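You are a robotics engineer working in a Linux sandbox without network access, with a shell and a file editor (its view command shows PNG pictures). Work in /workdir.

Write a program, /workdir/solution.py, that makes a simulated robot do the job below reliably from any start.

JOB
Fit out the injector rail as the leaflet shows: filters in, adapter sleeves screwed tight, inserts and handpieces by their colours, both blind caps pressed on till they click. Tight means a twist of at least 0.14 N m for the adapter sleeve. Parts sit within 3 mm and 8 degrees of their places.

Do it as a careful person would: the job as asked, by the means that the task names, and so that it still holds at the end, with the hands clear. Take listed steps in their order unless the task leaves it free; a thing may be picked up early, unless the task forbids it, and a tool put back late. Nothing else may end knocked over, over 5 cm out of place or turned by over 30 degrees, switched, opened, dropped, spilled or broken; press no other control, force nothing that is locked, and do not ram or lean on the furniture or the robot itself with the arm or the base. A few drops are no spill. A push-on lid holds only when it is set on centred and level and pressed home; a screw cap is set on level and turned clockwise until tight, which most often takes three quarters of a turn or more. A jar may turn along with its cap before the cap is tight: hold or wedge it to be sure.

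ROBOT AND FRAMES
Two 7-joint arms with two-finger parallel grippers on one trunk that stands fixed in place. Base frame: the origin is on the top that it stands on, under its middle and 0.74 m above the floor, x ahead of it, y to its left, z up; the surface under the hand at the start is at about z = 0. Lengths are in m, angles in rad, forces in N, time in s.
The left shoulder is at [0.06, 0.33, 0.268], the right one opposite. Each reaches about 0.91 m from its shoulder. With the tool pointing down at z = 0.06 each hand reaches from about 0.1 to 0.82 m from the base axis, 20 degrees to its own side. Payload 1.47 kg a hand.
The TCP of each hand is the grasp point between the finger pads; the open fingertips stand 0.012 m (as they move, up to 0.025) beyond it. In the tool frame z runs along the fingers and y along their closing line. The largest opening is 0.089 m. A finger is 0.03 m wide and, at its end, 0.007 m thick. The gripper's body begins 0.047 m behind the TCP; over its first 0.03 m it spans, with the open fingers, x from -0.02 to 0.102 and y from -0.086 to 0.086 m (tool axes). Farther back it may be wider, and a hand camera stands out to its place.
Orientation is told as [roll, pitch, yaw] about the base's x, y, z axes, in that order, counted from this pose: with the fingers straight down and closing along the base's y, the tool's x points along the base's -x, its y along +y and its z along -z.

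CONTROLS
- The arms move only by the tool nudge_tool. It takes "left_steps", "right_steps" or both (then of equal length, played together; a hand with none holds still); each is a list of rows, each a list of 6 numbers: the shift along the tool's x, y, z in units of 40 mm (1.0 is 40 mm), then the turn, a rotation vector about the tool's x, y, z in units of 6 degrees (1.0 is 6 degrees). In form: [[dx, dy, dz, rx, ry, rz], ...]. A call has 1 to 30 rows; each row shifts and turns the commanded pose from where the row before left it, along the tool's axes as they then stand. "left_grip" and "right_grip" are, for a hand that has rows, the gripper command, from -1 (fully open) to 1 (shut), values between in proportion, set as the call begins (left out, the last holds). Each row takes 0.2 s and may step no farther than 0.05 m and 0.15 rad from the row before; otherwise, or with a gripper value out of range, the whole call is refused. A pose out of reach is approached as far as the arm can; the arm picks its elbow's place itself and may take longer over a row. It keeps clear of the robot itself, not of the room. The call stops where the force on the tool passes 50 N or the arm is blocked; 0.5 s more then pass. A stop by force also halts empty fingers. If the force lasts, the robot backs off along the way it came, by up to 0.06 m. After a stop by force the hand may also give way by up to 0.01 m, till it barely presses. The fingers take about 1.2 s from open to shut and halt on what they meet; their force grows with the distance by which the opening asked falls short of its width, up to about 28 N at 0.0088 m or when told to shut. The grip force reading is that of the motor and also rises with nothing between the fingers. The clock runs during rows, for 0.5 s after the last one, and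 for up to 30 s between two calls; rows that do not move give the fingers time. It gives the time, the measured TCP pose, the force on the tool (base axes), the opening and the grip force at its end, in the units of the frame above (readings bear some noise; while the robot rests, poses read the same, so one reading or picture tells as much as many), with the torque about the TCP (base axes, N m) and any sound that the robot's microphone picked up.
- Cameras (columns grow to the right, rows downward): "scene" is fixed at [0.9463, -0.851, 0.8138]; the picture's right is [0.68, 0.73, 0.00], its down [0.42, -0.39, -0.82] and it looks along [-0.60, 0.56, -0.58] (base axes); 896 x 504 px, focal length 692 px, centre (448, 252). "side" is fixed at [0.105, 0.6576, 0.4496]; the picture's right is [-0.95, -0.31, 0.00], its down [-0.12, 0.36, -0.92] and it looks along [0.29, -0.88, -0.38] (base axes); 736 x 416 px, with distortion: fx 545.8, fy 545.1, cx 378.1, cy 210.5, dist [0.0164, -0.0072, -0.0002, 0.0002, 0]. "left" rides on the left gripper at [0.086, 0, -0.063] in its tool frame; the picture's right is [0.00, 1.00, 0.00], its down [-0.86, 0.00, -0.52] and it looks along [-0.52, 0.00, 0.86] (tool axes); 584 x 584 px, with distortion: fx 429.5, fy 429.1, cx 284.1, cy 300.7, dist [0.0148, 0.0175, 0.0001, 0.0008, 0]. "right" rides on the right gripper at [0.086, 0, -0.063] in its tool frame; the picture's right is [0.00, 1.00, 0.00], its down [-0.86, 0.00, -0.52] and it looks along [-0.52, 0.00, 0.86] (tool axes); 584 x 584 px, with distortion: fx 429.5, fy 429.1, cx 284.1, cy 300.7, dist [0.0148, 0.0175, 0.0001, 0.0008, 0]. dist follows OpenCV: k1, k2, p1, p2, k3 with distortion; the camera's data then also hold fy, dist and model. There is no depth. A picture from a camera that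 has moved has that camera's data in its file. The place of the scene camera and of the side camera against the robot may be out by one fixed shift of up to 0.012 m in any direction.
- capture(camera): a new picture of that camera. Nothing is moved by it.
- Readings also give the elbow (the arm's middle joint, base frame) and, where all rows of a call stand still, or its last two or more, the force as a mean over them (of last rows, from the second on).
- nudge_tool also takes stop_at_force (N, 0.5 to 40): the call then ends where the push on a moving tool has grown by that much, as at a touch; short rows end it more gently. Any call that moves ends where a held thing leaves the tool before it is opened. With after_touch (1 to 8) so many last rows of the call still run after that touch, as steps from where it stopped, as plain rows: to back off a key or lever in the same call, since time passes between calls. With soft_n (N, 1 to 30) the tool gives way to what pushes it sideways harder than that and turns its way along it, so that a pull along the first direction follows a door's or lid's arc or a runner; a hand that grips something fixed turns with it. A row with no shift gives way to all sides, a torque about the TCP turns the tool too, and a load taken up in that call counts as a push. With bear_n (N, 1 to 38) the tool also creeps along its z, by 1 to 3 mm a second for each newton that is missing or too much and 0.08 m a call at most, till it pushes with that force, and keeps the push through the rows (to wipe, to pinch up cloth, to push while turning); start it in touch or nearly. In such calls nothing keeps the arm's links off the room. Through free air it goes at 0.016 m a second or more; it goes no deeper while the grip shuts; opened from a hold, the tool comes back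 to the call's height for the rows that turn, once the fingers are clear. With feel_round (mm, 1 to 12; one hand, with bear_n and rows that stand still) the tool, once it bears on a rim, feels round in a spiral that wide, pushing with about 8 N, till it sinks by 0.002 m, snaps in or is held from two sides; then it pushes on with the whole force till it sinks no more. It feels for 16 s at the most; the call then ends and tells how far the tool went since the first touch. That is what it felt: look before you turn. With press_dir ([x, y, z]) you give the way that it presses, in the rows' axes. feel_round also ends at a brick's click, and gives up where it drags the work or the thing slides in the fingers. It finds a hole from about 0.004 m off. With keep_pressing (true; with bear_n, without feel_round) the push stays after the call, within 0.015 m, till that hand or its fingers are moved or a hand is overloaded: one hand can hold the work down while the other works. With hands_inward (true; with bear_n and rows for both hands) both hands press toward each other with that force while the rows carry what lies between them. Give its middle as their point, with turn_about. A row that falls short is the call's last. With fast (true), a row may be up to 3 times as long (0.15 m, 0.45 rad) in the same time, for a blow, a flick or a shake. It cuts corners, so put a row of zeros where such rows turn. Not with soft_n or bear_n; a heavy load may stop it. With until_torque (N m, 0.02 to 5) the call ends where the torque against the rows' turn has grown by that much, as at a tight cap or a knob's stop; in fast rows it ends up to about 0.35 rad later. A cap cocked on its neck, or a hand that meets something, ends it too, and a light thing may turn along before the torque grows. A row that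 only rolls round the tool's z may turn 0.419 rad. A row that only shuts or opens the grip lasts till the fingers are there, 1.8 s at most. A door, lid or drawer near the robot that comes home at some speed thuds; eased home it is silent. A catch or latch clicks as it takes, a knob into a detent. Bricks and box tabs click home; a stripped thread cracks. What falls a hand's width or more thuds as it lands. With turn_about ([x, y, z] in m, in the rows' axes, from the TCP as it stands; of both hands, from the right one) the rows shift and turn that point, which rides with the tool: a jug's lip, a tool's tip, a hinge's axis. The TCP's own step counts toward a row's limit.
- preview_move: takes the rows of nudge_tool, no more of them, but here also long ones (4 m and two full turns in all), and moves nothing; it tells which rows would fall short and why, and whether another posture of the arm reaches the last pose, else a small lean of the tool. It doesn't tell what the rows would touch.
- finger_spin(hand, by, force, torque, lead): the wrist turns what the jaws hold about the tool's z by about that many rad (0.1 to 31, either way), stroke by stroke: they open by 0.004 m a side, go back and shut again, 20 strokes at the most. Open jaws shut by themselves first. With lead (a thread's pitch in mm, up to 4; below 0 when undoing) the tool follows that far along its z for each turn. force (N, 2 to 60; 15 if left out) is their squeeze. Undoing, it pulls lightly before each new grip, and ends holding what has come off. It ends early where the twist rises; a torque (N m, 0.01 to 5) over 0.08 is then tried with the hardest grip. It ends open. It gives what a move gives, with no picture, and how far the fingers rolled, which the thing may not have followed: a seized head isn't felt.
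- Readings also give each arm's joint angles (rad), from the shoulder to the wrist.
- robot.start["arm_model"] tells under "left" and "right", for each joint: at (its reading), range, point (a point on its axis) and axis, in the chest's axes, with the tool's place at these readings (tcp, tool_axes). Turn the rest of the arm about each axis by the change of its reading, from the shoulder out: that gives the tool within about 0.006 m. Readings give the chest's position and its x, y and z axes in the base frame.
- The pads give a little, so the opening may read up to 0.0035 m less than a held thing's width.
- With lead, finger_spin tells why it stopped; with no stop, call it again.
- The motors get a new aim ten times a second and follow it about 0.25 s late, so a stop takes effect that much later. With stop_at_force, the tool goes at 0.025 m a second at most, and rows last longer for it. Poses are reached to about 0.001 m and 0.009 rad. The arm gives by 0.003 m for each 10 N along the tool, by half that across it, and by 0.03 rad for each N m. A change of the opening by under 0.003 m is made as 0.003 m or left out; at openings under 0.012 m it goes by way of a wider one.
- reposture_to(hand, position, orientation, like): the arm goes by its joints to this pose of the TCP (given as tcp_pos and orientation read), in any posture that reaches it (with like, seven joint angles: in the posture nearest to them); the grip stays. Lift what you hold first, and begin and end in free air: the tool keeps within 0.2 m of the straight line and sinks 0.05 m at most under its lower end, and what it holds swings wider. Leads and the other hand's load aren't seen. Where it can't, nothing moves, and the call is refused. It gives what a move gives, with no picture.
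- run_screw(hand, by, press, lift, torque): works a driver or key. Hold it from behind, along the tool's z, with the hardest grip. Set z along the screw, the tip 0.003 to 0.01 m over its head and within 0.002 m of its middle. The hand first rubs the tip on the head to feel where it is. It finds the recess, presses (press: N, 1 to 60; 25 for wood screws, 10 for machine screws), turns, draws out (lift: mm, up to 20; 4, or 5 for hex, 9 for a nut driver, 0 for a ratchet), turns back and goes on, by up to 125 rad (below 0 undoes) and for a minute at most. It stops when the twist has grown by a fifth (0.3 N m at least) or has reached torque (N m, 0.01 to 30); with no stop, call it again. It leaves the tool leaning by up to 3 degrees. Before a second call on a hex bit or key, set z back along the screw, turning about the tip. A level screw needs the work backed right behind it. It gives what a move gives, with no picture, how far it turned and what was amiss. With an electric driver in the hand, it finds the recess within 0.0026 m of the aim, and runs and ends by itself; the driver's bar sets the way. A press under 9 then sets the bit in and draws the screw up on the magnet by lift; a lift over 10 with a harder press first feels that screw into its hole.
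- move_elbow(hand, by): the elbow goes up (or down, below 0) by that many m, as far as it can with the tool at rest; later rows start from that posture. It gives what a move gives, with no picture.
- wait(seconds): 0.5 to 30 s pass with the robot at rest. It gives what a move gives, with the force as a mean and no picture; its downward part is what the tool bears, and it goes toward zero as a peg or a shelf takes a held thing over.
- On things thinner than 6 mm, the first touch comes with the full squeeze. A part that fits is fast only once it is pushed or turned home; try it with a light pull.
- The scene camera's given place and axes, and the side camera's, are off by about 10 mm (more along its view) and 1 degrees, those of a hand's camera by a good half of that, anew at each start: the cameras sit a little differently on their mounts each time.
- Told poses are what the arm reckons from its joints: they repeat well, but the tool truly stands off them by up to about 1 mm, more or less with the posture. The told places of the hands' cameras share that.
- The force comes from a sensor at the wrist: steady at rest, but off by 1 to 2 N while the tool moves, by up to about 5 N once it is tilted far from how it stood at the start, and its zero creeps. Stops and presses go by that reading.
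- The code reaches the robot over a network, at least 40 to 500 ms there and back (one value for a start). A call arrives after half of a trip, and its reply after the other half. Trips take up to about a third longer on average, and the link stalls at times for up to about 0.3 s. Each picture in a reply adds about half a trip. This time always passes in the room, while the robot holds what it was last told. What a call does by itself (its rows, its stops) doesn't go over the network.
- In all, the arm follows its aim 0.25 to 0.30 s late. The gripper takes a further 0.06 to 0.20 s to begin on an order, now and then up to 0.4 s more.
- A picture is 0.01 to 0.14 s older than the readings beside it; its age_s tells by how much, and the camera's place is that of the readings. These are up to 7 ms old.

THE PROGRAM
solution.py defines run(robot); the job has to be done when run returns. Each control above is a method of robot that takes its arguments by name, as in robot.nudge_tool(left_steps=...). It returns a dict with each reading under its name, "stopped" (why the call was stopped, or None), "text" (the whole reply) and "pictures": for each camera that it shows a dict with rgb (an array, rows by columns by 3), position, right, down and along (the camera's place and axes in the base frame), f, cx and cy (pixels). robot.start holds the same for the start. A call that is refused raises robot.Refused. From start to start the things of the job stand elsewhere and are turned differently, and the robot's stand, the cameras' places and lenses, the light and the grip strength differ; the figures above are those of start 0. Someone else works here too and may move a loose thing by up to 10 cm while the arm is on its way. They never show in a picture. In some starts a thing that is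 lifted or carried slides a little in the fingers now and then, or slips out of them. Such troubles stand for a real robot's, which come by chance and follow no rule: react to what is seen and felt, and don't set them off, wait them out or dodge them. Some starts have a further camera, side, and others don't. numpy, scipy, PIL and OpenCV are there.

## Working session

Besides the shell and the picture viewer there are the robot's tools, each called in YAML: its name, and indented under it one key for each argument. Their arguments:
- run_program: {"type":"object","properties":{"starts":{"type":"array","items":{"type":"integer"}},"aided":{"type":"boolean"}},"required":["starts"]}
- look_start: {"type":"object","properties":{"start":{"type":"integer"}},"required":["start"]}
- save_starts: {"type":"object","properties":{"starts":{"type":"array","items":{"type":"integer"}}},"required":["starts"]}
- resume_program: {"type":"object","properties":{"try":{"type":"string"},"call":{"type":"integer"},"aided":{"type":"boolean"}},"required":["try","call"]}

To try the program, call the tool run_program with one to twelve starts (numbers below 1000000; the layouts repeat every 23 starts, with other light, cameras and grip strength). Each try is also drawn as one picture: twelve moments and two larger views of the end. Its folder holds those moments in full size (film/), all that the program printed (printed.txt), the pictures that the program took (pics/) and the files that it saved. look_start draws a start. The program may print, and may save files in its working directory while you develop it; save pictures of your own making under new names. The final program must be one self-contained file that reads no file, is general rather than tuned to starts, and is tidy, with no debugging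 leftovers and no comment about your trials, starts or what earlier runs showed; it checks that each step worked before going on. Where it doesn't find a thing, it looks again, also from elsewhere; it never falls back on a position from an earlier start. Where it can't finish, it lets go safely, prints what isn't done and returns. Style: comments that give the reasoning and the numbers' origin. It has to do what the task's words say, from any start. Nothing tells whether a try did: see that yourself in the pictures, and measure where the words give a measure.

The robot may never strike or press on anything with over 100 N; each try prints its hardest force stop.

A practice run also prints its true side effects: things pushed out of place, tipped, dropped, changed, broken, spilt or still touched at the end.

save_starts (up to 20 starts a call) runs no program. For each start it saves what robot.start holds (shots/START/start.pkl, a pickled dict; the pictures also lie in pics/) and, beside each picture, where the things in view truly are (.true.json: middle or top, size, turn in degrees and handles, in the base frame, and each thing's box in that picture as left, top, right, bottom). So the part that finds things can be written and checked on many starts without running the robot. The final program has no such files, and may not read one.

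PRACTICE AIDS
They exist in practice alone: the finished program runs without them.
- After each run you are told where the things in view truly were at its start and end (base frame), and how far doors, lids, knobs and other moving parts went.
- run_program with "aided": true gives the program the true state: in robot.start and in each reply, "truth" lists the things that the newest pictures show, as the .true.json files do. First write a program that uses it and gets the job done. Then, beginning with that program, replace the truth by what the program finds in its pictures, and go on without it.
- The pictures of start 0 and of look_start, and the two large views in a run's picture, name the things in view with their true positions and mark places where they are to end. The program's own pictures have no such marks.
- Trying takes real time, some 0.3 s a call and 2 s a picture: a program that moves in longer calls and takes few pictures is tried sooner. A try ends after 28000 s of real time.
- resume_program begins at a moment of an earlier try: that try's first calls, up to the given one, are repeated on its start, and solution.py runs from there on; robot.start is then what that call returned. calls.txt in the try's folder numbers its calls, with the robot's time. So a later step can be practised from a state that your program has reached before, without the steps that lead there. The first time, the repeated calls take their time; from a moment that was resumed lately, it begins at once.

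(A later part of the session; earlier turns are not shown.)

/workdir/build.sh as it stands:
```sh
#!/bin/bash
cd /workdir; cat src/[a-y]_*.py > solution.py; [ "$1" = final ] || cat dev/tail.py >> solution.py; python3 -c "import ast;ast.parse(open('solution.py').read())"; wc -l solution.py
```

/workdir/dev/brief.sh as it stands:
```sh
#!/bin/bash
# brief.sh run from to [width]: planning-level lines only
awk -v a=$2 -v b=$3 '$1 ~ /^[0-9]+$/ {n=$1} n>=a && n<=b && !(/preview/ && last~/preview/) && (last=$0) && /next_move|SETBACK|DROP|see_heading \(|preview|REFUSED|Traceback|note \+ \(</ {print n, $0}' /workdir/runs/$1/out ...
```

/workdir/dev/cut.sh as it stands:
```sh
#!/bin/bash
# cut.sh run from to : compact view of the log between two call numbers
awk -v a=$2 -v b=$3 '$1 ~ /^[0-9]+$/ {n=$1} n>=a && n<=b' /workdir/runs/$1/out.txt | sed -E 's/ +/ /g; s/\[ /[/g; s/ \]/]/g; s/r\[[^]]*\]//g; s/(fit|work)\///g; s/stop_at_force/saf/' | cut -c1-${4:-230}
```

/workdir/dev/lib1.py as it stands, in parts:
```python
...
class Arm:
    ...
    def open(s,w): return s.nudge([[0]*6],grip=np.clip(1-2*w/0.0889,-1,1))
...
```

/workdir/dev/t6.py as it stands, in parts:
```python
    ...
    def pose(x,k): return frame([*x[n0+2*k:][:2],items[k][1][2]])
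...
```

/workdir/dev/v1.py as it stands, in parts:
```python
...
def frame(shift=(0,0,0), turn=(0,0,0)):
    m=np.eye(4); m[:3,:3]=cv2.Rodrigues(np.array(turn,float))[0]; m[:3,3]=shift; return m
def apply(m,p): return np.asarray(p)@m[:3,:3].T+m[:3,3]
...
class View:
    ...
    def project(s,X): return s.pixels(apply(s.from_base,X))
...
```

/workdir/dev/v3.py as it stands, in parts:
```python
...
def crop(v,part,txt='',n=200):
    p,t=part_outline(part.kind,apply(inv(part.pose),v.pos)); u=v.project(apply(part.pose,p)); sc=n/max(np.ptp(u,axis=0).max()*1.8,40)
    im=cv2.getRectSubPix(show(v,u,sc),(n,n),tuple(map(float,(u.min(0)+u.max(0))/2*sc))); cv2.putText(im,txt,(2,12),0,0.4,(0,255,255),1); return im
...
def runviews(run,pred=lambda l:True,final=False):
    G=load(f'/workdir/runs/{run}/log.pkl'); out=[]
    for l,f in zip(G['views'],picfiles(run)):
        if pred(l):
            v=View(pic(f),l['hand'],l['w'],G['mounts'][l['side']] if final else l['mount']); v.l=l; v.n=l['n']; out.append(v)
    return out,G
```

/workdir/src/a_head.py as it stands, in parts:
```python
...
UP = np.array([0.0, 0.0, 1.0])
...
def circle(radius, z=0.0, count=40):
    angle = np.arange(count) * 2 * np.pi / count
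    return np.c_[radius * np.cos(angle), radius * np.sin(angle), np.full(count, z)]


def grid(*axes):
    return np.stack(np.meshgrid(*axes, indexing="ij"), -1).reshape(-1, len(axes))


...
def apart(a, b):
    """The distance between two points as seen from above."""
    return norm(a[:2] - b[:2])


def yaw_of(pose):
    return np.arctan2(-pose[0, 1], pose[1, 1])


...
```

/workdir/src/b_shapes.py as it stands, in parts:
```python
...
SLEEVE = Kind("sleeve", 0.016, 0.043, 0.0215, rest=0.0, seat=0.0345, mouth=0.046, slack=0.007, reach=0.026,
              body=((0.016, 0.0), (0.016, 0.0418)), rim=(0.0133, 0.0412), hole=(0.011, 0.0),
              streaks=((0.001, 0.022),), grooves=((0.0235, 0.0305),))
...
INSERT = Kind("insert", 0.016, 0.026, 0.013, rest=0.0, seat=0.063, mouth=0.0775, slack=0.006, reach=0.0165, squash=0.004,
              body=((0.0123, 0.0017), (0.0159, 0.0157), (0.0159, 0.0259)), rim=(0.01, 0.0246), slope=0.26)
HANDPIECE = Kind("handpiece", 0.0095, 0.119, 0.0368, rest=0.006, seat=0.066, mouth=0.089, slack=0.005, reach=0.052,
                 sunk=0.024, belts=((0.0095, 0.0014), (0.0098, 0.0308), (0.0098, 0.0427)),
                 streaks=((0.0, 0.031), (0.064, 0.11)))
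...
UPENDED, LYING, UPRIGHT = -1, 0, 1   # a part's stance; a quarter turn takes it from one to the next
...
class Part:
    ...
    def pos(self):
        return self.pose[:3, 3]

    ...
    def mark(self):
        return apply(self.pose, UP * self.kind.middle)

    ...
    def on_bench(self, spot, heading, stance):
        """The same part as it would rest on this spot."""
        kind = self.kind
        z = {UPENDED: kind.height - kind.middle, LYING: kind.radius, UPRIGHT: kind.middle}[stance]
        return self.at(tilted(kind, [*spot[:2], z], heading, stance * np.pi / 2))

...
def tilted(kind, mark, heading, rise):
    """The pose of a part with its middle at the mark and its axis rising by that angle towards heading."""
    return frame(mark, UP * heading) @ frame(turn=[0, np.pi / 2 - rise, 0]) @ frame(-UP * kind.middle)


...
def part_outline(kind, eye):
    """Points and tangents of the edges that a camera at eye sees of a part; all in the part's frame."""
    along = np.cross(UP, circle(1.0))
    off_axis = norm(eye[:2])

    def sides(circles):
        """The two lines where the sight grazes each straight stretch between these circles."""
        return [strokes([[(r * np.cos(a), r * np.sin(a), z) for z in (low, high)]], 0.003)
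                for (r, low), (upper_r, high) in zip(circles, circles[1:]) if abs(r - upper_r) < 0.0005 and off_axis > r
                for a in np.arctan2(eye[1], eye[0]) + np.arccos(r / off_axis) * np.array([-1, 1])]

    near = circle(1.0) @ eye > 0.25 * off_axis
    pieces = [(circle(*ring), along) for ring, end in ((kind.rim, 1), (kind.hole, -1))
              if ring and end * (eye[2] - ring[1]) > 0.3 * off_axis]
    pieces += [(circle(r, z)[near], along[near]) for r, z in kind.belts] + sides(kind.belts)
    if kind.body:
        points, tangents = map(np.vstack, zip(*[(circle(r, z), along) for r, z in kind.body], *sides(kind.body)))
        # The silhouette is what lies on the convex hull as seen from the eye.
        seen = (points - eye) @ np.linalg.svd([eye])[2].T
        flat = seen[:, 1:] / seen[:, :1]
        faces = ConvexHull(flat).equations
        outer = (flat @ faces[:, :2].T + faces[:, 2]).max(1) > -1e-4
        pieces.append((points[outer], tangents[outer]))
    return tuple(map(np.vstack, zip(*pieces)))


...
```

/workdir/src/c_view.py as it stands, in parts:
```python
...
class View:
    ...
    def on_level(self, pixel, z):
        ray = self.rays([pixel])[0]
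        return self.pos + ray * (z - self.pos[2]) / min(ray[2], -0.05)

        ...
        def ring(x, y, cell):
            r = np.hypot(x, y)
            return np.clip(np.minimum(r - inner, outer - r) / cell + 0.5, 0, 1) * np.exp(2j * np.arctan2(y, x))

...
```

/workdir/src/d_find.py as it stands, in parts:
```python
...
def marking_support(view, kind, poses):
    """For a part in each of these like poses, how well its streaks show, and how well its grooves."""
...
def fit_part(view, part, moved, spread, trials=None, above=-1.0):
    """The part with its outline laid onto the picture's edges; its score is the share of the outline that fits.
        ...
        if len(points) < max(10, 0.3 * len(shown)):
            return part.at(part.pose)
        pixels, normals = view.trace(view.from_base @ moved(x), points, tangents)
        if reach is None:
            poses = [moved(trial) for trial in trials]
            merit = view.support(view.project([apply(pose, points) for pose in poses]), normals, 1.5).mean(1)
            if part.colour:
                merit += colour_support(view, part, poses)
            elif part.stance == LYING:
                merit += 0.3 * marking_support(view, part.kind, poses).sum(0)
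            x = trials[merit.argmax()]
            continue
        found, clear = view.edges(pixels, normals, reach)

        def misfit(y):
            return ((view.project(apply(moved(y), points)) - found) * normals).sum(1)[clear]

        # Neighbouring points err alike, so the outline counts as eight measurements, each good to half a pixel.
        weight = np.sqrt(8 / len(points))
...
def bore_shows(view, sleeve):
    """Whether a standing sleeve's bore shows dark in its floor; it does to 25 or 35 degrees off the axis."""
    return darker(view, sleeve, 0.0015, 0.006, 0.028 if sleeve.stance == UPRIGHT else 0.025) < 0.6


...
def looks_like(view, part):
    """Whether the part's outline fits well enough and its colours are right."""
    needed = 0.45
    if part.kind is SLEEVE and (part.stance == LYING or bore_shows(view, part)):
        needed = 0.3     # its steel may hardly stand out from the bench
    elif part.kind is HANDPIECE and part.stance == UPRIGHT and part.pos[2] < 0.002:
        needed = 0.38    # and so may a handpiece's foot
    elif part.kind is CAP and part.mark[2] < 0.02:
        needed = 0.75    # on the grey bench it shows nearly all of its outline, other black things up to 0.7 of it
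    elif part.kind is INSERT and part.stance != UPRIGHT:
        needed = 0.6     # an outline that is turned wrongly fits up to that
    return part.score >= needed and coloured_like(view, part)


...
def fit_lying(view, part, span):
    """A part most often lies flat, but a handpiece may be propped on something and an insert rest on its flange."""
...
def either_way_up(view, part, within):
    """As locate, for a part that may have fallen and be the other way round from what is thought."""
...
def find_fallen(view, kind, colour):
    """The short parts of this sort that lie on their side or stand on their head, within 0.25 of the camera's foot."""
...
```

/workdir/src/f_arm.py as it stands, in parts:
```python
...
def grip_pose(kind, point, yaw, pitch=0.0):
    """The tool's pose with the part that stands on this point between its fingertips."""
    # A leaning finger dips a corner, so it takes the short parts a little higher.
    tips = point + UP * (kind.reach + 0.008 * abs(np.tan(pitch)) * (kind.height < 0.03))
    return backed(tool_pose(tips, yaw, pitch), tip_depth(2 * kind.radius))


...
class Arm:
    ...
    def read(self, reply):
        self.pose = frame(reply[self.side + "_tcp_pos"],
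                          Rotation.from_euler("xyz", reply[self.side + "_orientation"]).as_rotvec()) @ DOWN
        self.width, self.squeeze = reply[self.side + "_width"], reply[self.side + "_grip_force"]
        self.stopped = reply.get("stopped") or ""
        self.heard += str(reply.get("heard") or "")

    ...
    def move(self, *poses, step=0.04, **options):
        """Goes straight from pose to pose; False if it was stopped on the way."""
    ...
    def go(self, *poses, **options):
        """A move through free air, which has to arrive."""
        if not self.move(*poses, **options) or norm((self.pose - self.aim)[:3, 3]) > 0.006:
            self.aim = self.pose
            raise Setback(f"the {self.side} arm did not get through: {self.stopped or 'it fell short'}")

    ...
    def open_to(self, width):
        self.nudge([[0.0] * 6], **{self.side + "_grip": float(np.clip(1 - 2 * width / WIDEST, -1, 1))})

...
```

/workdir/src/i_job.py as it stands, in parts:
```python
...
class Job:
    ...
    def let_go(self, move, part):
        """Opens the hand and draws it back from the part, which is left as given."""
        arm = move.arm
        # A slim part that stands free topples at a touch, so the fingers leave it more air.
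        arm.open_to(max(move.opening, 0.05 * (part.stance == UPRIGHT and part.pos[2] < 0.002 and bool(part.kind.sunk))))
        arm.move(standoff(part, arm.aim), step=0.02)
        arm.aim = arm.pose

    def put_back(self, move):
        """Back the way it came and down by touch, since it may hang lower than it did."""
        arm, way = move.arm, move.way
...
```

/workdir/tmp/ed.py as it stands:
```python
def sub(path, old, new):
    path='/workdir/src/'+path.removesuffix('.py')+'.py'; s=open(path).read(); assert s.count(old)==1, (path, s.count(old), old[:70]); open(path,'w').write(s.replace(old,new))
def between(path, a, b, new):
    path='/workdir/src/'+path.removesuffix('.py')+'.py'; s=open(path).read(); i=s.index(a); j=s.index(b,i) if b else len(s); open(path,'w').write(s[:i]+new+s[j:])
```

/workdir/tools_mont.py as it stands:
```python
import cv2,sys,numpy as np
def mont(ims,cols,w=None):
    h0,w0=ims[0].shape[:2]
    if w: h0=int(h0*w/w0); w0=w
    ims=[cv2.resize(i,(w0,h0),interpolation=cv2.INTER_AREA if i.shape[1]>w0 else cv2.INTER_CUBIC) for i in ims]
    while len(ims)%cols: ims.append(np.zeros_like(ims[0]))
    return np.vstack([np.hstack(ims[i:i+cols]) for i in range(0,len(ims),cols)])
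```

```bash
cd /workdir && ./build.sh final; cat > dev/t72.py <<'E'
exec(open('dev/v3.py').read())
V,G=runviews('028_start121')
part=Part(SLEEVE,"",np.eye(4)).on_bench(np.array([0.284,0.140]),np.radians(-41),LYING)
ims=[]
for v in V:
    step = max(0.001, 1.5 * norm(part.mark - v.pos) / v.lens[0, 0]); span = np.linspace(-0.014, 0.014, 1 + 2 * int(np.ceil(0.014 / step)))
    s=fit_lying(v,part,span); s0=fit_lying(v,part,np.array([0.]))
    m=marking_support(v,SLEEVE,[s.pose]).ravel(); m0=marking_support(v,SLEEVE,[part.pose]).ravel()
    print(v.n,round(norm(v.pos-part.mark),3),s.mark,round(s.score,2),m,looks_like(v,s),'| at truth',s0.mark,round(s0.score,2),m0)
    ims.append(crop(v,s,f'{v.n} {s.score:.2f}',240))
while len(ims)%6: ims.append(ims[0]*0)
cv2.imwrite('tmp/m0.png',np.vstack([np.hstack(ims[i:i+6]) for i in range(0,len(ims),6)]))
E
python3 dev/t72.py
```

```text
1934 solution.py
3 0.426 [0.2827 0.1378 0.016 ] 0.59 [ 0.3518 -0.2087] True | at truth [0.2827 0.1378 0.016 ] 0.6 [ 0.3813 -0.2148]
5 0.181 [0.2819 0.1383 0.016 ] 0.34 [ 0.5278 -0.0417] True | at truth [0.2831 0.1397 0.016 ] 0.23 [ 0.6551 -0.0343]
9 0.422 [0.2834 0.1374 0.016 ] 0.62 [ 0.2808 -0.2059] True | at truth [0.2834 0.1373 0.016 ] 0.6 [ 0.2827 -0.1528]
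11 0.174 [0.2837 0.139  0.016 ] 0.17 [0.6049 0.1043] False | at truth [0.2838 0.1409 0.016 ] 0.37 [0.6347 0.0617]
15 0.355 [0.284 0.14  0.016] 0.0 [ 0.6322 -0.5988] False | at truth [0.284 0.14  0.016] 0.0 [ 0.6322 -0.5988]
17 0.165 [0.285  0.1398 0.016 ] 0.54 [0.0468 0.1965] False | at truth [0.2848 0.1395 0.016 ] 0.52 [0.0171 0.1523]
21 0.385 [0.2812 0.1361 0.016 ] 0.4 [0.2517 0.0549] True | at truth [0.2849 0.1405 0.016 ] 0.47 [ 0.2985 -0.0067]
23 0.147 [0.2862 0.1393 0.016 ] 0.4 [0.6762 0.0169] True | at truth [0.284  0.1394 0.016 ] 0.23 [0.6039 0.0548]
27 0.385 [0.282  0.1378 0.016 ] 0.65 [ 0.4966 -0.1571] True | at truth [0.282  0.1378 0.016 ] 0.65 [ 0.5062 -0.1721]
29 0.148 [0.2849 0.1401 0.016 ] 0.38 [0.5199 0.2536] True | at truth [0.2847 0.1398 0.016 ] 0.42 [0.4668 0.1473]
33 0.385 [0.2785 0.1334 0.016 ] 0.35 [ 0.1981 -0.0181] True | at truth [0.285  0.1396 0.016 ] 0.38 [ 0.3668 -0.185 ]
35 0.148 [0.285  0.1402 0.016 ] 0.89 [0.5135 0.071 ] True | at truth [0.285  0.1402 0.016 ] 0.89 [0.5101 0.1571]
40 0.413 [0.2825 0.1381 0.016 ] 0.5 [0.3161 0.1087] True | at truth [0.2844 0.1405 0.016 ] 0.44 [0.4069 0.0338]
42 0.423 [0.2813 0.1371 0.016 ] 0.43 [0.2206 0.07  ] True | at truth [0.2841 0.1404 0.016 ] 0.63 [0.2795 0.0023]
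44 0.44 [0.2801 0.1326 0.016 ] 0.33 [0.3188 0.076 ] True | at truth [0.2842 0.1405 0.016 ] 0.64 [0.4992 0.1244]
46 0.44 [0.2819 0.1372 0.016 ] 0.52 [ 0.434  -0.0085] True | at truth [0.2837 0.1396 0.016 ] 0.45 [ 0.5449 -0.037 ]
48 0.429 [0.2808 0.1387 0.016 ] 0.49 [ 0.5242 -0.0793] True | at truth [0.2839 0.1403 0.016 ] 0.34 [ 0.6142 -0.1075]
50 0.436 [0.2824 0.1379 0.016 ] 0.5 [0.2667 0.1468] True | at truth [0.2844 0.1403 0.016 ] 0.63 [0.317  0.1012]
```

View /workdir/tmp/m0.png

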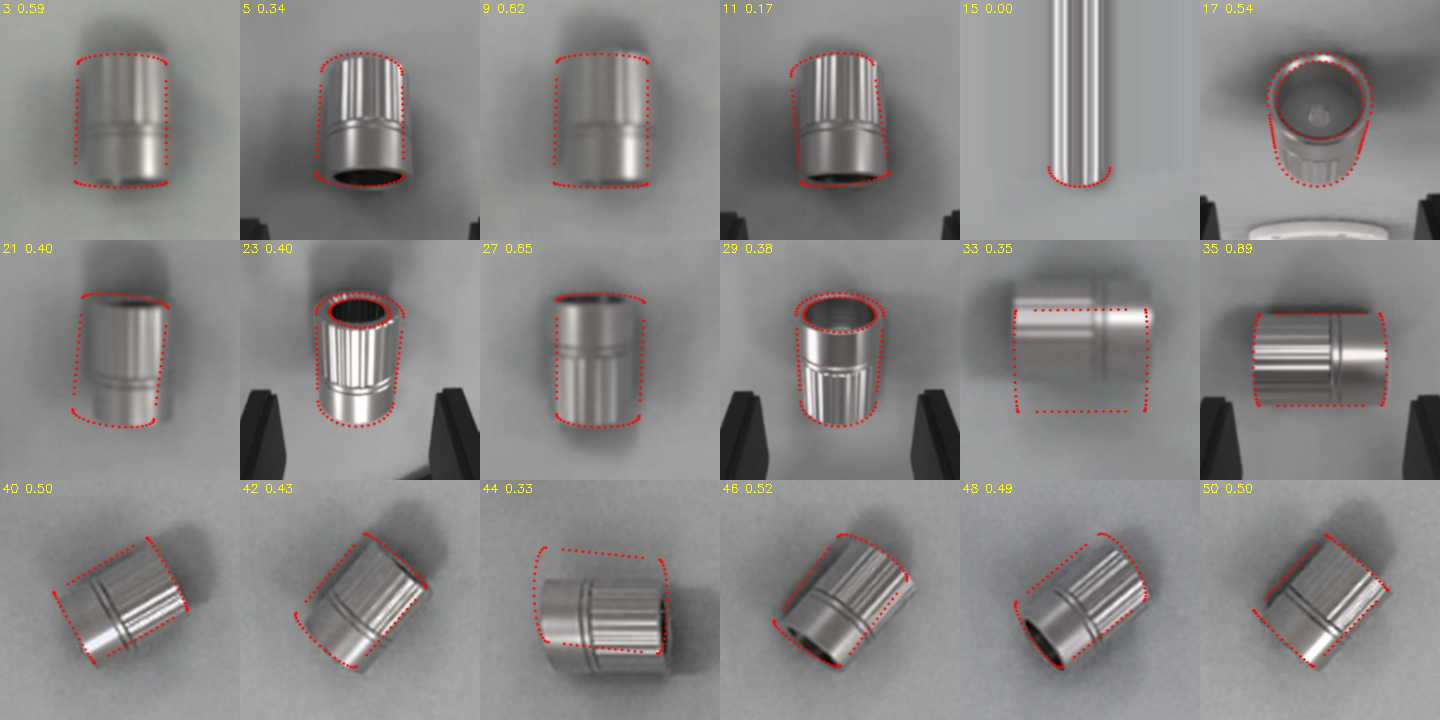

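```bash
cd /workdir/tmp && cat > e2.py <<'E'
from ed import *
sub('d_find','''    if part.stance == LYING:
        return marking_support(view, kind, [part.pose])[0, 0] > 0.15
''','''    if part.stance == LYING:    # its knurls show, except within 40 degrees of its axis
        end_on = abs(part.pose[:3, 2] @ (view.pos - part.mark)) > 0.77 * norm(view.pos - part.mark)
        return marking_support(view, kind, [part.pose])[0, 0] > 0.15 or (end_on and part.score > 0.45)
''')
sub('d_find','''    if part.kind is SLEEVE and (part.stance == LYING or bore_shows(view, part)):
''','''    if part.kind is SLEEVE and part.stance == LYING and marking_support(view, SLEEVE, [part.pose])[0, 0] > 0.45:
        needed = 0.15    # its sides mirror the bench and vanish against it, but nothing else has such clear knurls
    elif part.kind is SLEEVE and (part.stance == LYING or bore_shows(view, part)):
''')
E
python3 e2.py; cd ..; cat >> dev/t72.py <<'E'
for v in V:
    s=either_way_up(v,part,0.014); o=either_way_up(v,part.on_bench(part.mark,part.heading+np.pi,LYING),0.014)
    f=find_fallen(v,SLEEVE,'') if v.pos[2]>0.3 else []
    print(v.n, round(abs(part.pose[:3, 2] @ (v.pos - part.mark))/norm(v.pos - part.mark),2), *[x and (np.round((x.mark-part.mark)[:2]*1e3), round(np.degrees(x.heading))) for x in (s,o)], [(p.mark[:2],round(p.score,2),p.stance) for p in f if apart(p.mark,part.mark)>0.015])
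E
python3 dev/t72.py | tail -18
```

```text
3 0.17 (array([-1., -2.]), -41) (array([-1., -2.]), -41) []
5 0.38 (array([-15.,   9.]), 139) (array([-15.,   9.]), 139) []
9 0.14 (array([-1., -3.]), -41) (array([-1., -3.]), -41) []
11 0.29 (array([-0., -1.]), -34) (array([-0., -1.]), -34) []
15 0.46 None None []
17 0.92 (array([ 1., -0.]), -42) (array([ 1., -0.]), -42) []
21 0.22 (array([-3., -4.]), -47) (array([-13.,   7.]), 133) [(array([0.3844, 0.2043]), 0.31, 0)]
23 0.58 (array([-14.,  12.]), 140) (array([-14.,  12.]), 140) []
27 0.22 (array([-2., -2.]), -42) (array([-2., -2.]), -42) [(array([0.2674, 0.0312]), 0.3, 0)]
29 0.58 (array([1., 0.]), -41) (array([1., 0.]), -41) []
33 0.0 (array([-5., -7.]), -40) (array([-5., -7.]), -40) []
35 0.0 (array([1., 0.]), -40) (array([1., 0.]), -40) []
40 0.01 (array([-14.,  12.]), 143) (array([-14.,  12.]), 143) [(array([0.267 , 0.0329]), 0.38, 0), (array([ 0.2642, -0.066 ]), 0.44, 1)]
42 0.17 (array([-15.,  13.]), 140) (array([-15.,  13.]), 140) [(array([0.3895, 0.1997]), 0.68, 0), (array([0.3892, 0.0718]), 0.68, 0), (array([ 0.2727, -0.0658]), 0.56, 1)]
44 0.22 (array([-15.,  13.]), 138) (array([-15.,  13.]), 138) []
46 0.24 (array([-2., -3.]), -36) (array([-2., -3.]), -36) [(array([ 0.5278, -0.0913]), 0.41, 0), (array([ 0.5259, -0.1072]), 0.42, 0)]
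48 0.26 (array([-3., -1.]), -42) (array([-3., -1.]), -42) [(array([ 0.5128, -0.1276]), 0.39, 0), (array([0.6453, 0.0237]), 0.38, 0), (array([0.538 , 0.1645]), 0.33, 1), (array([0.54  , 0.0372]), 0.39, 1)]
50 0.01 (array([-2., -2.]), -42) (array([-14.,  13.]), 139) [(array([0.3837, 0.0686]), 0.42, 0)]
```

```bash
cd /workdir && mkdir -p tmp/data && cp -r runs/028_start121 tmp/data/ && cat > dev/t73.py <<'E'
exec(open('dev/v3.py').read())
V,G=runviews('028_start121',lambda l:l['n'] in (5,11,17,23,29,35))
part=Part(SLEEVE,"",tilted(SLEEVE,[0.2846,0.1401,0.0155],np.radians(-41),0))
ims=[crop(v,part,f'{v.n}',760)[130:630,130:630] for v in V]
cv2.imwrite('tmp/m0.png',np.vstack([np.hstack(ims[i:i+3]) for i in range(0,len(ims),3)]))
E
python3 dev/t73.py
```

```text
(no output)
```

View /workdir/tmp/m0.png

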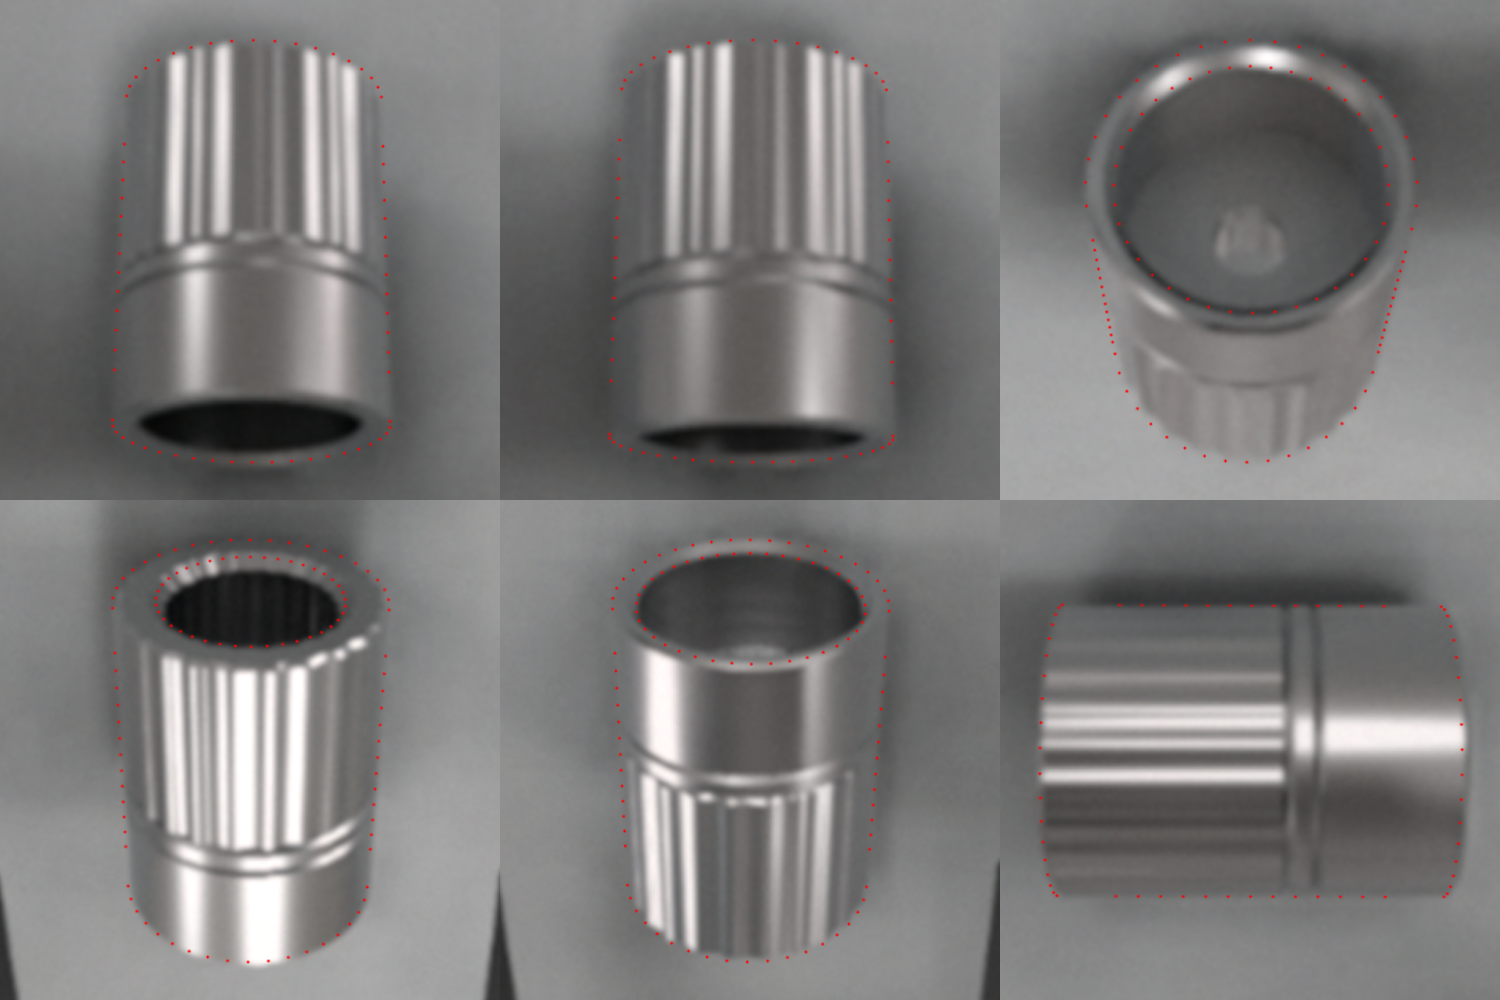

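```bash
cd /workdir/tmp && cat > e3.py <<'E'
from ed import *
between('d_find','def fit_lying','def either_way_up','''def fit_lying(view, part, span):
    """A part most often lies flat, but a handpiece may be propped on something and an insert rest on its flange."""
    # Its ends show well from afar, and it rolls only sideways, so its place along its axis is known to 0.008.
    kind, along = part.kind, span[abs(span) < 0.0085]

    def moved(x):
        shift, turn, tilt, lift = np.r_[x[:2], 0], x[2], *np.r_[x[3:], 0, 0][:2]
        mark = view.on_level(view.project(apply(frame(part.mark, UP * part.heading), shift)), kind.radius + lift)
        return tilted(kind, mark, part.heading + turn, kind.slope + tilt)

    seen = other = fit_part(view, part, moved, [0.01, 0.01, 0.2], grid(along, span, [-0.12, 0, 0.12]))
    if seen.score < 0.6 and kind is HANDPIECE:
        trials = grid(along[::2], span[::2], [-0.1, 0, 0.1], [-0.4, -0.2, 0, 0.2, 0.4], [0.008, 0.016, 0.024, 0.032])
        other = fit_part(view, part, moved, [0.01, 0.01, 0.2, 0.3, 0.02], trials)
    elif seen.score < 0.7 and kind is INSERT:
        other = fit_part(view, part, moved, [0.01, 0.01, 0.2, 0.3], grid(along, span, [-0.12, 0, 0.12], [-kind.slope]))
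    return other if other.score > seen.score + 0.2 else seen


''')
E
python3 e3.py; cd ..; python3 dev/t72.py | tail -18; dev/brief.sh 026_start120 120 600 200 | grep -B1 -A6 SETBACK; grep -a "thud" runs/026_start120/out.txt | cut -c1-200; grep -a -B4 -A3 "SETBACK" runs/026_start118/out.txt | sed -E 's/ +/ /g' | cut -c1-220 | head -12
```

```text
3 0.17 (array([-3., -4.]), -40) (array([-2., -1.]), 139) []
5 0.38 (array([-2., -2.]), -41) (array([-2., -2.]), -41) []
9 0.14 (array([-2., -3.]), -35) (array([-2., -3.]), -35) []
11 0.29 None None []
15 0.46 None None []
17 0.92 (array([ 1., -0.]), -40) (array([ 1., -0.]), -40) []
21 0.22 (array([-3., -4.]), -47) (array([-3., -4.]), -47) [(array([0.3844, 0.2043]), 0.31, 0)]
23 0.58 (array([1., 0.]), -41) (array([1., 0.]), -41) []
27 0.22 (array([-2., -2.]), -42) (array([-2., -2.]), -42) []
29 0.58 (array([1., 0.]), -41) (array([1., 0.]), -41) []
33 0.0 (array([-5., -7.]), -41) (array([-5., -7.]), -41) []
35 0.0 (array([1., 0.]), -40) (array([1., 0.]), -40) []
40 0.01 (array([-4., -4.]), -40) (array([-4., -4.]), -40) [(array([0.267 , 0.0329]), 0.35, 0), (array([ 0.2642, -0.066 ]), 0.44, 1)]
42 0.17 (array([-3., -3.]), -46) (array([-3., -3.]), -46) [(array([0.3833, 0.1999]), 0.41, 0), (array([0.3892, 0.0718]), 0.68, 0), (array([ 0.2727, -0.0658]), 0.56, 1)]
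44 0.22 (array([4., 3.]), -40) (array([4., 3.]), -40) []
46 0.24 (array([-2., -2.]), -41) (array([-2., -2.]), -41) [(array([ 0.5278, -0.0913]), 0.39, 0), (array([ 0.5259, -0.1072]), 0.41, 0)]
48 0.26 (array([-3., -1.]), -42) (array([-3., -1.]), -42) [(array([0.2776, 0.0208]), 0.34, 0), (array([0.6453, 0.0237]), 0.38, 0), (array([0.538 , 0.1645]), 0.33, 1), (array([0.54  , 0.0372]), 0.39, 1)]
50 0.01 (array([-3., -4.]), -39) (array([-3., -4.]), -39) [(array([0.3837, 0.0686]), 0.42, 0)]
212 Move(right <sleeve [0.144 0.049 0.] 0.61> y130p0r0 -> <sleeve [0.265 -0.230 0.034]> y130p0r0 w 0.032) 0.3s
226 transfer SETBACK it slipped out of the fingers
238 note + (<sleeve [0.155 0.055 0.] 0.56>) - () 3.6s
238 Move(right <sleeve [0.155 0.055 0.] 0.56> y130p0r0 -> <sleeve [0.265 -0.230 0.034]> y130p0r0 w 0.032) 0.3s
267 Move(right <cap [0.362 -0.040 0.] 1.00> y150p0r0 -> <cap [0.26496 0.034]> y-130p0r0 w 0.028) 0.6s
293 Move(left <cap [0.332 -0.232 0.] 1.00> y-160p0r0 -> <cap [0.264 -0.291 0.034]> y-140p0r0 w 0.028) 0.9s
320 Move(right <red insert [0.193 -0.329 0.] 0.95> y-180p-18r-0 -> <red insert [0.264 -0.050 0.063]> y-180p-18r-0 w 0.032) 0.6s
347 Move(right <blue insert [0.257 -0.364 0.] 0.96> y70p10r-0 -> <blue insert [0.264 -0.110 0.063]> y110p10r-0 w 0.032) 0.4s
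--
425 Move(right <red handpiece [0.384 -0.3906] 0.74 h0 t90> y150p0r0 -> <red handpiece [0.265 -0.050 0.066] h0 t90> y150p0r0 w 0.019) 0.6s
439 transfer SETBACK it slipped out of the fingers
448 note + (<red handpiece [0.315 -0.30295] 0.72 ~h-132 t0>) - () 2.1s
448 Move(right <red handpiece [0.315 -0.30295] 0.72 ~h-132 t0> y-132p-20r0 -> <red handpiece [0.364 -0.1415] ~h80 t0> y80p-20r0 w 0.019) 0.8s
463 Move(left <red handpiece [0.364 -0.1415] ~h80 t0> y-100p-35r-0 -> <red handpiece [0.384 -0.221 0.] h-120 t90> y60p55r0 w 0.019) 0.9s
488 see_heading ( <red handpiece [0.384 -0.221 0.] h-10 t90>) -> None 0.7s
488 Move(right <red handpiece [0.384 -0.221 0.] h-10 t90> y170p0r0 -> <red handpiece [0.265 -0.050 0.066] h0 t90> y-180p0r0 w 0.019) 0.1s
508 Move(right <blue handpiece [0.383 -0.4946] 0.78 h0 t90> y150p0r0 -> <blue handpiece [0.265 -0.111 0.066] h0 t90> y150p0r0 w 0.019) 0.3s
437 1159s r transfer/go  [ 0.3765 -0.2093  0.2503] w 0.0 20.7 F [-0.5 -0.3  0.4] q7 0.7 stopped in row 15 (right hand): the held thing left the tool; the commanded pose is now the measured one thud
 set_in -> None 0.4s
 transfer -> None 2.0s
154 315s r fasten/screw/open_to {'right_grip': -0.03} [ 0.2632 -0.0495 0.0866] w 0.0464 0.1 F [ 0.1 -0.1 0. ] q7 1.5 
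155 316s r screw/go {'stop_at_force': 6} [ 0.2587 -0.0518 0.0877] w 0.0464 0.1 F [0.1 0. 0. ] q7 1.5 
 screw SETBACK the right arm did not get through: it fell short
156 317s r attempt/fasten/let_go/open_to {'right_grip': -0.03} [ 0.2585 -0.0513 0.0878] w 0.0464 0.1 F [0.1 0.1 0. ] q7 1.5 
157 319s r attempt/fasten/let_go [ 0.2582 -0.0516 0.1348] w 0.0464 0.0 F [-0.1 0.3 0.1] q7 1.4 
158 320s r fasten/screw/open_to {'right_grip': -0.03} [ 0.259 -0.0515 0.1348] w 0.0464 0.1 F [-0.1 0.2 -0.1] q7 1.4 
```

```bash
cd /workdir/tmp && cat > e4.py <<'E'
from ed import *
sub('b_shapes','''    pieces = [(circle(*ring), along) for ring, end in ((kind.rim, 1), (kind.hole, -1))
              if ring and end * (eye[2] - ring[1]) > 0.3 * off_axis]
''','''    # The circle on an end counts where it is seen at least 3 mm wide.
    pieces = [(circle(*ring), along) for ring, end in ((kind.rim, 1), (kind.hole, -1))
              if ring and 2 * ring[0] * end * (eye[2] - ring[1]) > 0.003 * off_axis]
''')
E
python3 e4.py; cd ..; python3 dev/t72.py | tail -18 | cut -c1-70;  dev/cut.sh 026_start118 136 168 260 | grep -v "look\|locate\|see_held"
```

```text
3 0.17 (array([-1., -3.]), -40) (array([-1., -3.]), -40) []
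5 0.38 (array([ 1., -0.]), -39) (array([ 1., -0.]), -39) []
9 0.14 (array([-2., -3.]), -35) (array([-2., -3.]), -35) []
11 0.29 (array([ 0., -1.]), -40) (array([ 0., -1.]), -40) []
15 0.46 None None []
17 0.92 (array([ 1., -0.]), -40) (array([ 1., -0.]), -40) []
21 0.22 (array([-3., -4.]), -45) (array([-3., -4.]), -45) [(array([0.3
23 0.58 (array([1., 0.]), -41) (array([1., 0.]), -41) []
27 0.22 (array([-1., -3.]), -41) (array([-1., -3.]), -41) []
29 0.58 (array([1., 0.]), -41) (array([1., 0.]), -41) []
33 0.0 (array([-5., -7.]), -41) (array([-5., -7.]), -41) []
35 0.0 (array([1., 0.]), -40) (array([1., 0.]), -40) []
40 0.01 (array([-4., -4.]), -40) (array([-4., -4.]), -40) [(array([0.2
42 0.17 (array([-3., -3.]), -46) (array([-3., -3.]), -46) [(array([0.3
44 0.22 (array([3., 4.]), -38) (array([3., 4.]), -38) []
46 0.24 (array([-2., -2.]), -41) (array([-2., -2.]), -41) [(array([ 0.
48 0.26 (array([-1., -1.]), -38) (array([-1., -1.]), -38) [(array([0.2
50 0.01 (array([-3., -4.]), -39) (array([-3., -4.]), -39) [(array([0.3
 note + () - () 1.3s
138 268s r transfer/take/open_to {'right_grip': -0.03} [0.3541 -0.0113 0.3301] w 0.0461 0.1 F [-0.1 0. 0.1] q7 1.3 
139 270s r take/go [0.3539 -0.0111 0.1999] w 0.0461 0.1 F [-0.2 -0.1 0.2] q7 1.3 
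140 271s r take/go [0.3542 -0.012 0.0976] w 0.0461 0.0 F [-0.2 0.3 0.1] q7 1.4 
142 275s r take/feel {'saf': 4.0} [0.3548 -0.0121 0.0498] w 0.0461 0.0 F [-0.2 -0.1 0.] q7 1.4 
143 277s r transfer/take/open_to {'right_grip': 1.0} [0.3546 -0.0121 0.0498] w 0.0312 28.1 F [-0.1 -0.1 0.3] q7 1.4 
 take -> None 1.6s
144 278s r transfer/go [0.355 -0.0122 0.0549] w 0.0312 28.2 F [0. -0.1 -0.6] q7 1.4 
145 283s r transfer/go [0.2648 -0.0503 0.1515] w 0.0312 28.0 F [0. -0.1 -0.5] q7 1.4 
147 285s r set_in/go [0.2651 -0.0501 0.15] w 0.0312 27.6 F [0.1 0. -0.4] q7 1.5 
148 289s r set_in/feel {'saf': 4.0} [0.2649 -0.0502 0.0958] w 0.0312 27.7 F [0. 0. -0.5] q7 1.5 stopped in row 16 (right hand): the force on the tool changed by as much as was asked; the commanded pose now lies on the row's line, as far along as 
149 290s r set_in/go [0.2646 -0.0505 0.1506] w 0.0312 27.5 F [-0.1 0.2 -0.4] q7 1.5 
151 292s r set_in/go [0.2646 -0.0504 0.1503] w 0.0312 28.0 F [-0.2 0. -0.6] q7 1.5 
152 296s r set_in/feel {'saf': 4.0} [0.2651 -0.0499 0.0949] w 0.0312 27.6 F [-0.1 0. -0.4] q7 1.5 stopped in row 16 (right hand): the force on the tool changed by as much as was asked; the commanded pose now lies on the row's line, as far along as 
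153 314s r transfer/set_in/press {'bear_n': 8, 'feel_round': 4} [0.2631 -0.0495 0.0867] w 0.0307 28.1 F [10.8 -0.5 4.4] q7 1.5 
 set_in -> None 0.4s
 transfer -> None 2.0s
154 315s r fasten/screw/open_to {'right_grip': -0.03} [0.2632 -0.0495 0.0866] w 0.0464 0.1 F [0.1 -0.1 0.] q7 1.5 
155 316s r screw/go {'saf': 6} [0.2587 -0.0518 0.0877] w 0.0464 0.1 F [0.1 0. 0.] q7 1.5 
 screw SETBACK the right arm did not get through: it fell short
156 317s r attempt/fasten/let_go/open_to {'right_grip': -0.03} [0.2585 -0.0513 0.0878] w 0.0464 0.1 F [0.1 0.1 0.] q7 1.5 
157 319s r attempt/fasten/let_go [0.2582 -0.0516 0.1348] w 0.0464 0.0 F [-0.1 0.3 0.1] q7 1.4 
158 320s r fasten/screw/open_to {'right_grip': -0.03} [0.259 -0.0515 0.1348] w 0.0464 0.1 F [-0.1 0.2 -0.1] q7 1.4 
159 322s r screw/go {'saf': 6} [0.2652 -0.0504 0.0893] w 0.0464 0.1 F [0.1 0.2 0.3] q7 1.5 
160 324s r fasten/screw/open_to {'right_grip': 1.0} [0.2651 -0.0504 0.089] w 0.0307 27.7 F [0. 0.3 0.4] q7 1.5 
161 337s r attempt/fasten/screw/spin {'by': -13.0, 'lead': -1.5, 'force': 15, 'torque': 0.22} [0.2652 -0.0504 0.088] w 0.0472 0.0 F [-0.2 0.1 0.] q7 1.2 the twist at the wrist rose to the torque asked for fingers rolled=-0.14 strokes=2
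162 338s r fasten/screw/open_to {'right_grip': 1.0} [0.2652 -0.0504 0.088] w 0.032 28.0 F [-0.1 0.3 0.2] q7 1.2 
163 340s r fasten/screw/press {'bear_n': 6} [0.2653 -0.0503 0.088] w 0.032 28.2 F [-1.6 -1.9 5.5] q7 1.2 
164 394s r fasten/screw/<genexpr>/spin {'by': 13.0, 'lead': 1.5, 'force': 15, 'torque': 0.22} [0.265 -0.0503 0.0845] w 0.048 0.1 F [-0.2 0.2 0.1] q7 1.6 fingers rolled=13.003 strokes=6
165 432s r fasten/screw/<genexpr>/spin {'by': 13.0, 'lead': 1.5, 'force': 15, 'torque': 0.22} [0.2643 -0.0499 0.0831] w 0.0483 0.0 F [-0.2 0.3 0.] q7 0.3 the twist at the wrist rose to the torque asked for fingers rolled=5.777 strokes=5
166 434s r screw/let_go/open_to {'right_grip': -0.03} [0.2643 -0.0499 0.083] w 0.0451 0.1 F [-0.2 0.2 0.1] q7 0.3 
167 435s r screw/let_go [0.2639 -0.0493 0.13] w 0.0451 0.0 F [-0.2 0.2 -0.2] q7 0.3 
 screw -> True 0.1s
168 437s r fasten/press_on/open_to {'right_grip': 1.0} [0.2642 -0.049 0.1305] w 0.0 21.7 F [-0.4 0.3 -0.1] q7 0.3 
```

```bash
cd /workdir && grep -a -A3 "feel_round" runs/0{1[2-9],2}*/out.txt | grep -av "set_in ->\|transfer ->\|^--" | sed -E 's/ +/ /g; s/runs\///; s/\/out.txt//' | cut -c1-170 | grep -a feel_round | tail -20; cat > solution.py <<'E'
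import numpy as np
def run(robot):
    def call(name, **k):
        d = robot.nudge_tool(**k); print(name, np.round(d['right_tcp_pos'], 4), np.round(d['right_orientation'], 3), d['right_contact_force'], d['right_width']); return d
    d = call('round', right_steps=[[0.0] * 6] * 6, bear_n=8, press_dir=[0, 0, 1], feel_round=4)
    print(' | '.join(l for l in d['text'].split('\n') if not l.startswith(('left', 'right', 'chest'))))
    call('open', right_steps=[[0.0] * 6], right_grip=-0.03)
    call('zero', right_steps=[[0.0] * 6] * 2)
    call('tiny', right_steps=[[0, 0, -0.05, 0, 0, 0]])
    call('tiny', right_steps=[[0, 0, -0.05, 0, 0, 0]], stop_at_force=6)
    call('zero', right_steps=[[0.0] * 6] * 2)
E
```

```text
022_start137:233 713s l transfer/set_in/press {'bear_n': 8, 'feel_round': 4} [0.1648 0.0741 0.0896] w 0.0312 28.0 F [7.4 1.7 6. ] q7 0.9 
022_start137:291 902s l transfer/set_in/press {'bear_n': 8, 'feel_round': 4} [0.1239 0.0325 0.0647] w 0.0276 13.2 F [-0.4 -1. -0.2] q7 1.1 stopped in row 6 (left hand): i
022_start137:530 1373s r transfer/set_in/press {'bear_n': 8, 'feel_round': 4} [0.1621 0.0792 0.1429] w 0.0169 28.0 F [ 0.2 -0.4 1.4] q7 -0.8 stopped in row 6 (right hand)
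023_start108:350 973s l transfer/set_in/press {'bear_n': 8, 'feel_round': 4} [0.2653 0.0109 0.0647] w 0.0281 14.2 F [-0.6 -0.4 2. ] q7 -1.3 stopped in row 6 (left hand): 
023_start108:632 1759s r transfer/set_in/press {'bear_n': 8, 'feel_round': 4} [ 0.2668 -0.0502 0.1012] w 0.0307 16.3 F [0.4 0.2 1.8] q7 -2.1 stopped in row 6 (right hand)
023_start137:1160 3130s l transfer/set_in/press {'bear_n': 8, 'feel_round': 4} [0.3348 0.2431 0.0635] w 0.0276 12.5 F [-0.9 -0.4 -0.4] q7 0.3 stopped in row 6 (left hand)
024_start111:392 1090s r transfer/set_in/press {'bear_n': 8, 'feel_round': 4} [ 0.2675 -0.1134 0.1008] w 0.0308 16.1 F [-0.6 0.6 1. ] q7 1.1 stopped in row 6 (right hand)
024_start111:423 1149s r transfer/set_in/press {'bear_n': 8, 'feel_round': 4} [ 0.2686 -0.1634 0.0996] w 0.0312 9.7 F [ 0.5 -0.1 1.1] q7 -0.3 stopped in row 6 (right hand
024_start115:69 131s r transfer/set_in/press {'bear_n': 8, 'feel_round': 4} [ 0.2647 -0.0505 0.0739] w 0.0119 28.1 F [-0.7 0.1 1.4] q7 1.6 stopped in row 6 (right hand): 
024_start115:492 1141s r transfer/set_in/press {'bear_n': 8, 'feel_round': 4} [ 0.2649 -0.1706 0.1392] w 0.0177 28.0 F [-0.6 -0.4 8.1] q7 0.9 
024_start116:178 445s r transfer/set_in/press {'bear_n': 8, 'feel_round': 4} [ 0.2655 -0.1107 0.0898] w 0.0312 28.0 F [0.6 0.2 0.3] q7 1.9 stopped in row 6 (right hand): 
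024_start117:236 712s r transfer/set_in/press {'bear_n': 8, 'feel_round': 4} [ 0.265 -0.2303 0.0898] w 0.0312 28.0 F [-1. -0.9 -0.2] q7 1.7 stopped in row 6 (right hand):
024_start117:326 961s r transfer/set_in/press {'bear_n': 8, 'feel_round': 4} [ 0.2665 -0.0502 0.1016] w 0.0308 7.1 F [-0.5 -1.2 -0.1] q7 0.9 stopped in row 6 (right hand)
024_start117:492 1294s r transfer/set_in/press {'bear_n': 8, 'feel_round': 4} [ 0.2722 -0.2347 0.1436] w 0.0172 27.8 F [-1.5 3.7 5.3] q7 0.7 
025_start115:97 188s r _set_in2/set_in/press {'bear_n': 8, 'feel_round': 4} [ 0.2649 -0.0495 0.074 ] w 0.0119 28.0 F [-0.8 0.2 1.1] q7 1.6 stopped in row 6 (right hand): 
026_start118:153 314s r transfer/set_in/press {'bear_n': 8, 'feel_round': 4} [ 0.2631 -0.0495 0.0867] w 0.0307 28.1 F [10.8 -0.5 4.4] q7 1.5 
026_start121:107 215s r transfer/set_in/press {'bear_n': 8, 'feel_round': 4} [ 0.2636 -0.1698 0.0744] w 0.0121 27.6 F [0.2 0.1 0.7] q7 1.6 stopped in row 6 (right hand): 
026_start121:860 2348s r transfer/set_in/press {'bear_n': 8, 'feel_round': 4} [ 0.2691 -0.2267 0.1416] w 0.0175 28.2 F [-5.2 -3.1 8.3] q7 0.5 
026_start123:258 725s l transfer/set_in/press {'bear_n': 8, 'feel_round': 4} [ 0.2691 -0.2237 0.0879] w 0.0308 27.7 F [-0.6 0.3 0.1] q7 1.9 stopped in row 6 (left hand): 
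026_start123:292 872s l transfer/set_in/press {'bear_n': 8, 'feel_round': 4} [0.2662 0.0097 0.0592] w 0.0276 12.6 F [-1.1 -0.3 0.9] q7 0.3 stopped in row 6 (left hand): i
```

resume_program:
  try: "026_start118"
  call: 152

```text
start 118: the program ran to its end; ended at 320 s after 6 calls; force stops 0; side effects: none; picture: runs/029_start118/film.png
truly, at the start (base frame, m): ceramic filter middle [0.395, 0.201, 0.016], turned -90.0 degrees; red insert middle [0.299, -0.383, 0.013], turned -89.0 degrees; red-banded handpiece middle [0.382, -0.389, 0.063], turned -180.0 degrees; ceramic filter middle [0.395, 0.157, 0.016], turned -90.0 degrees; blue insert middle [0.233, -0.336, 0.013], turned -114.0 degrees; blue-banded handpiece middle [0.382, -0.493, 0.066], turned -180.0 degrees; ceramic filter middle [0.395, 0.113, 0.016], turned -90.0 degrees; green insert middle [0.2, -0.396, 0.013], turned -80.0 degrees; green-banded handpiece middle [0.385, -0.337, 0.066], turned -180.0 degrees; ceramic filter middle [0.395, 0.069, 0.016], turned -90.0 degrees; yellow insert middle [0.24, -0.485, 0.013], turned -51.0 degrees; yellow-banded handpiece middle [0.382, -0.441, 0.06], turned -180.0 degrees; adapter sleeve middle [0.185, 0.144, 0.022], turned -96.0 degrees; adapter sleeve middle [0.247, 0.107, 0.022], turned -82.0 degrees; adapter sleeve middle [0.355, -0.011, 0.022], turned -78.0 degrees; adapter sleeve middle [0.313, 0.213, 0.022], turned -73.0 degrees
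truly, at the end (base frame, m): ceramic filter middle [0.265, -0.229, 0.046], turned -90.0 degrees; red insert middle [0.299, -0.383, 0.013], turned -89.0 degrees; red-banded handpiece middle [0.382, -0.389, 0.063], turned -180.0 degrees; ceramic filter middle [0.265, -0.049, 0.046], turned -90.0 degrees; blue insert middle [0.233, -0.336, 0.013], turned -114.0 degrees; blue-banded handpiece middle [0.382, -0.493, 0.066], turned -180.0 degrees; ceramic filter middle [0.265, -0.17, 0.046], turned -90.0 degrees; green insert middle [0.2, -0.396, 0.013], turned -80.0 degrees; green-banded handpiece middle [0.385, -0.337, 0.066], turned -180.0 degrees; ceramic filter middle [0.266, -0.11, 0.046], turned -90.0 degrees; yellow insert middle [0.24, -0.485, 0.013], turned -51.0 degrees; yellow-banded handpiece middle [0.382, -0.441, 0.06], turned -180.0 degrees; adapter sleeve middle [0.185, 0.144, 0.022], turned -96.0 degrees; adapter sleeve middle [0.247, 0.107, 0.022], turned -82.0 degrees; adapter sleeve middle [0.265, -0.05, 0.06], turned -75.0 degrees; adapter sleeve middle [0.313, 0.213, 0.022], turned -73.0 degrees
round [ 0.2627 -0.0488  0.0875] [-0.006  0.023  2.611] [1.9, 0.5, 5.9] 0.0307
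clock: 313.5 | the right tool went since the first touch: [-0.0023, 0.0012, -0.0009]
open [ 0.2625 -0.0492  0.0875] [-0.007  0.024  2.611] [-0.2, 0.2, 0.0] 0.0451
zero [ 0.2625 -0.0492  0.0876] [-0.007  0.024  2.611] [-0.2, 0.2, 0.0] 0.0451
tiny [ 0.2615 -0.0511  0.0856] [0.    0.019 2.611] [0.0, 0.2, 0.0] 0.0451
tiny [ 0.2612 -0.0515  0.0874] [0.    0.019 2.611] [-0.2, 0.1, -0.1] 0.0451
zero [ 0.2612 -0.0516  0.0872] [0.    0.019 2.611] [-0.1, 0.1, -0.1] 0.0451
```

```bash
cd /workdir/tmp && cat > e5.py <<'E'
from ed import *
sub('i_job','''        arm = move.arm
        arm.open_to(move.opening)
        arm.go(grip_pose(SLEEVE, move.target.pos + UP * 0.004, yaw_of(arm.aim)), stop_at_force=6)
''','''        arm = move.arm
        centred = grip_pose(SLEEVE, move.target.pos + UP * 0.004, yaw_of(arm.aim))
        arm.open_to(move.opening)
        # Feeling round a rim leaves the commanded pose up to 7 mm off, which shows only once the hand has moved.
        arm.move(centred, stop_at_force=6)
        arm.aim = arm.pose
        arm.go(centred, stop_at_force=6)
''')
E
python3 e5.py; cd ..; ./build.sh final; ls tmp/*.png pics 2>/dev/null | tr '\n' ' ' | cut -c1-1500
```

```text
1943 solution.py
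tmp/m0.png tmp/m1.png  pics: 
```

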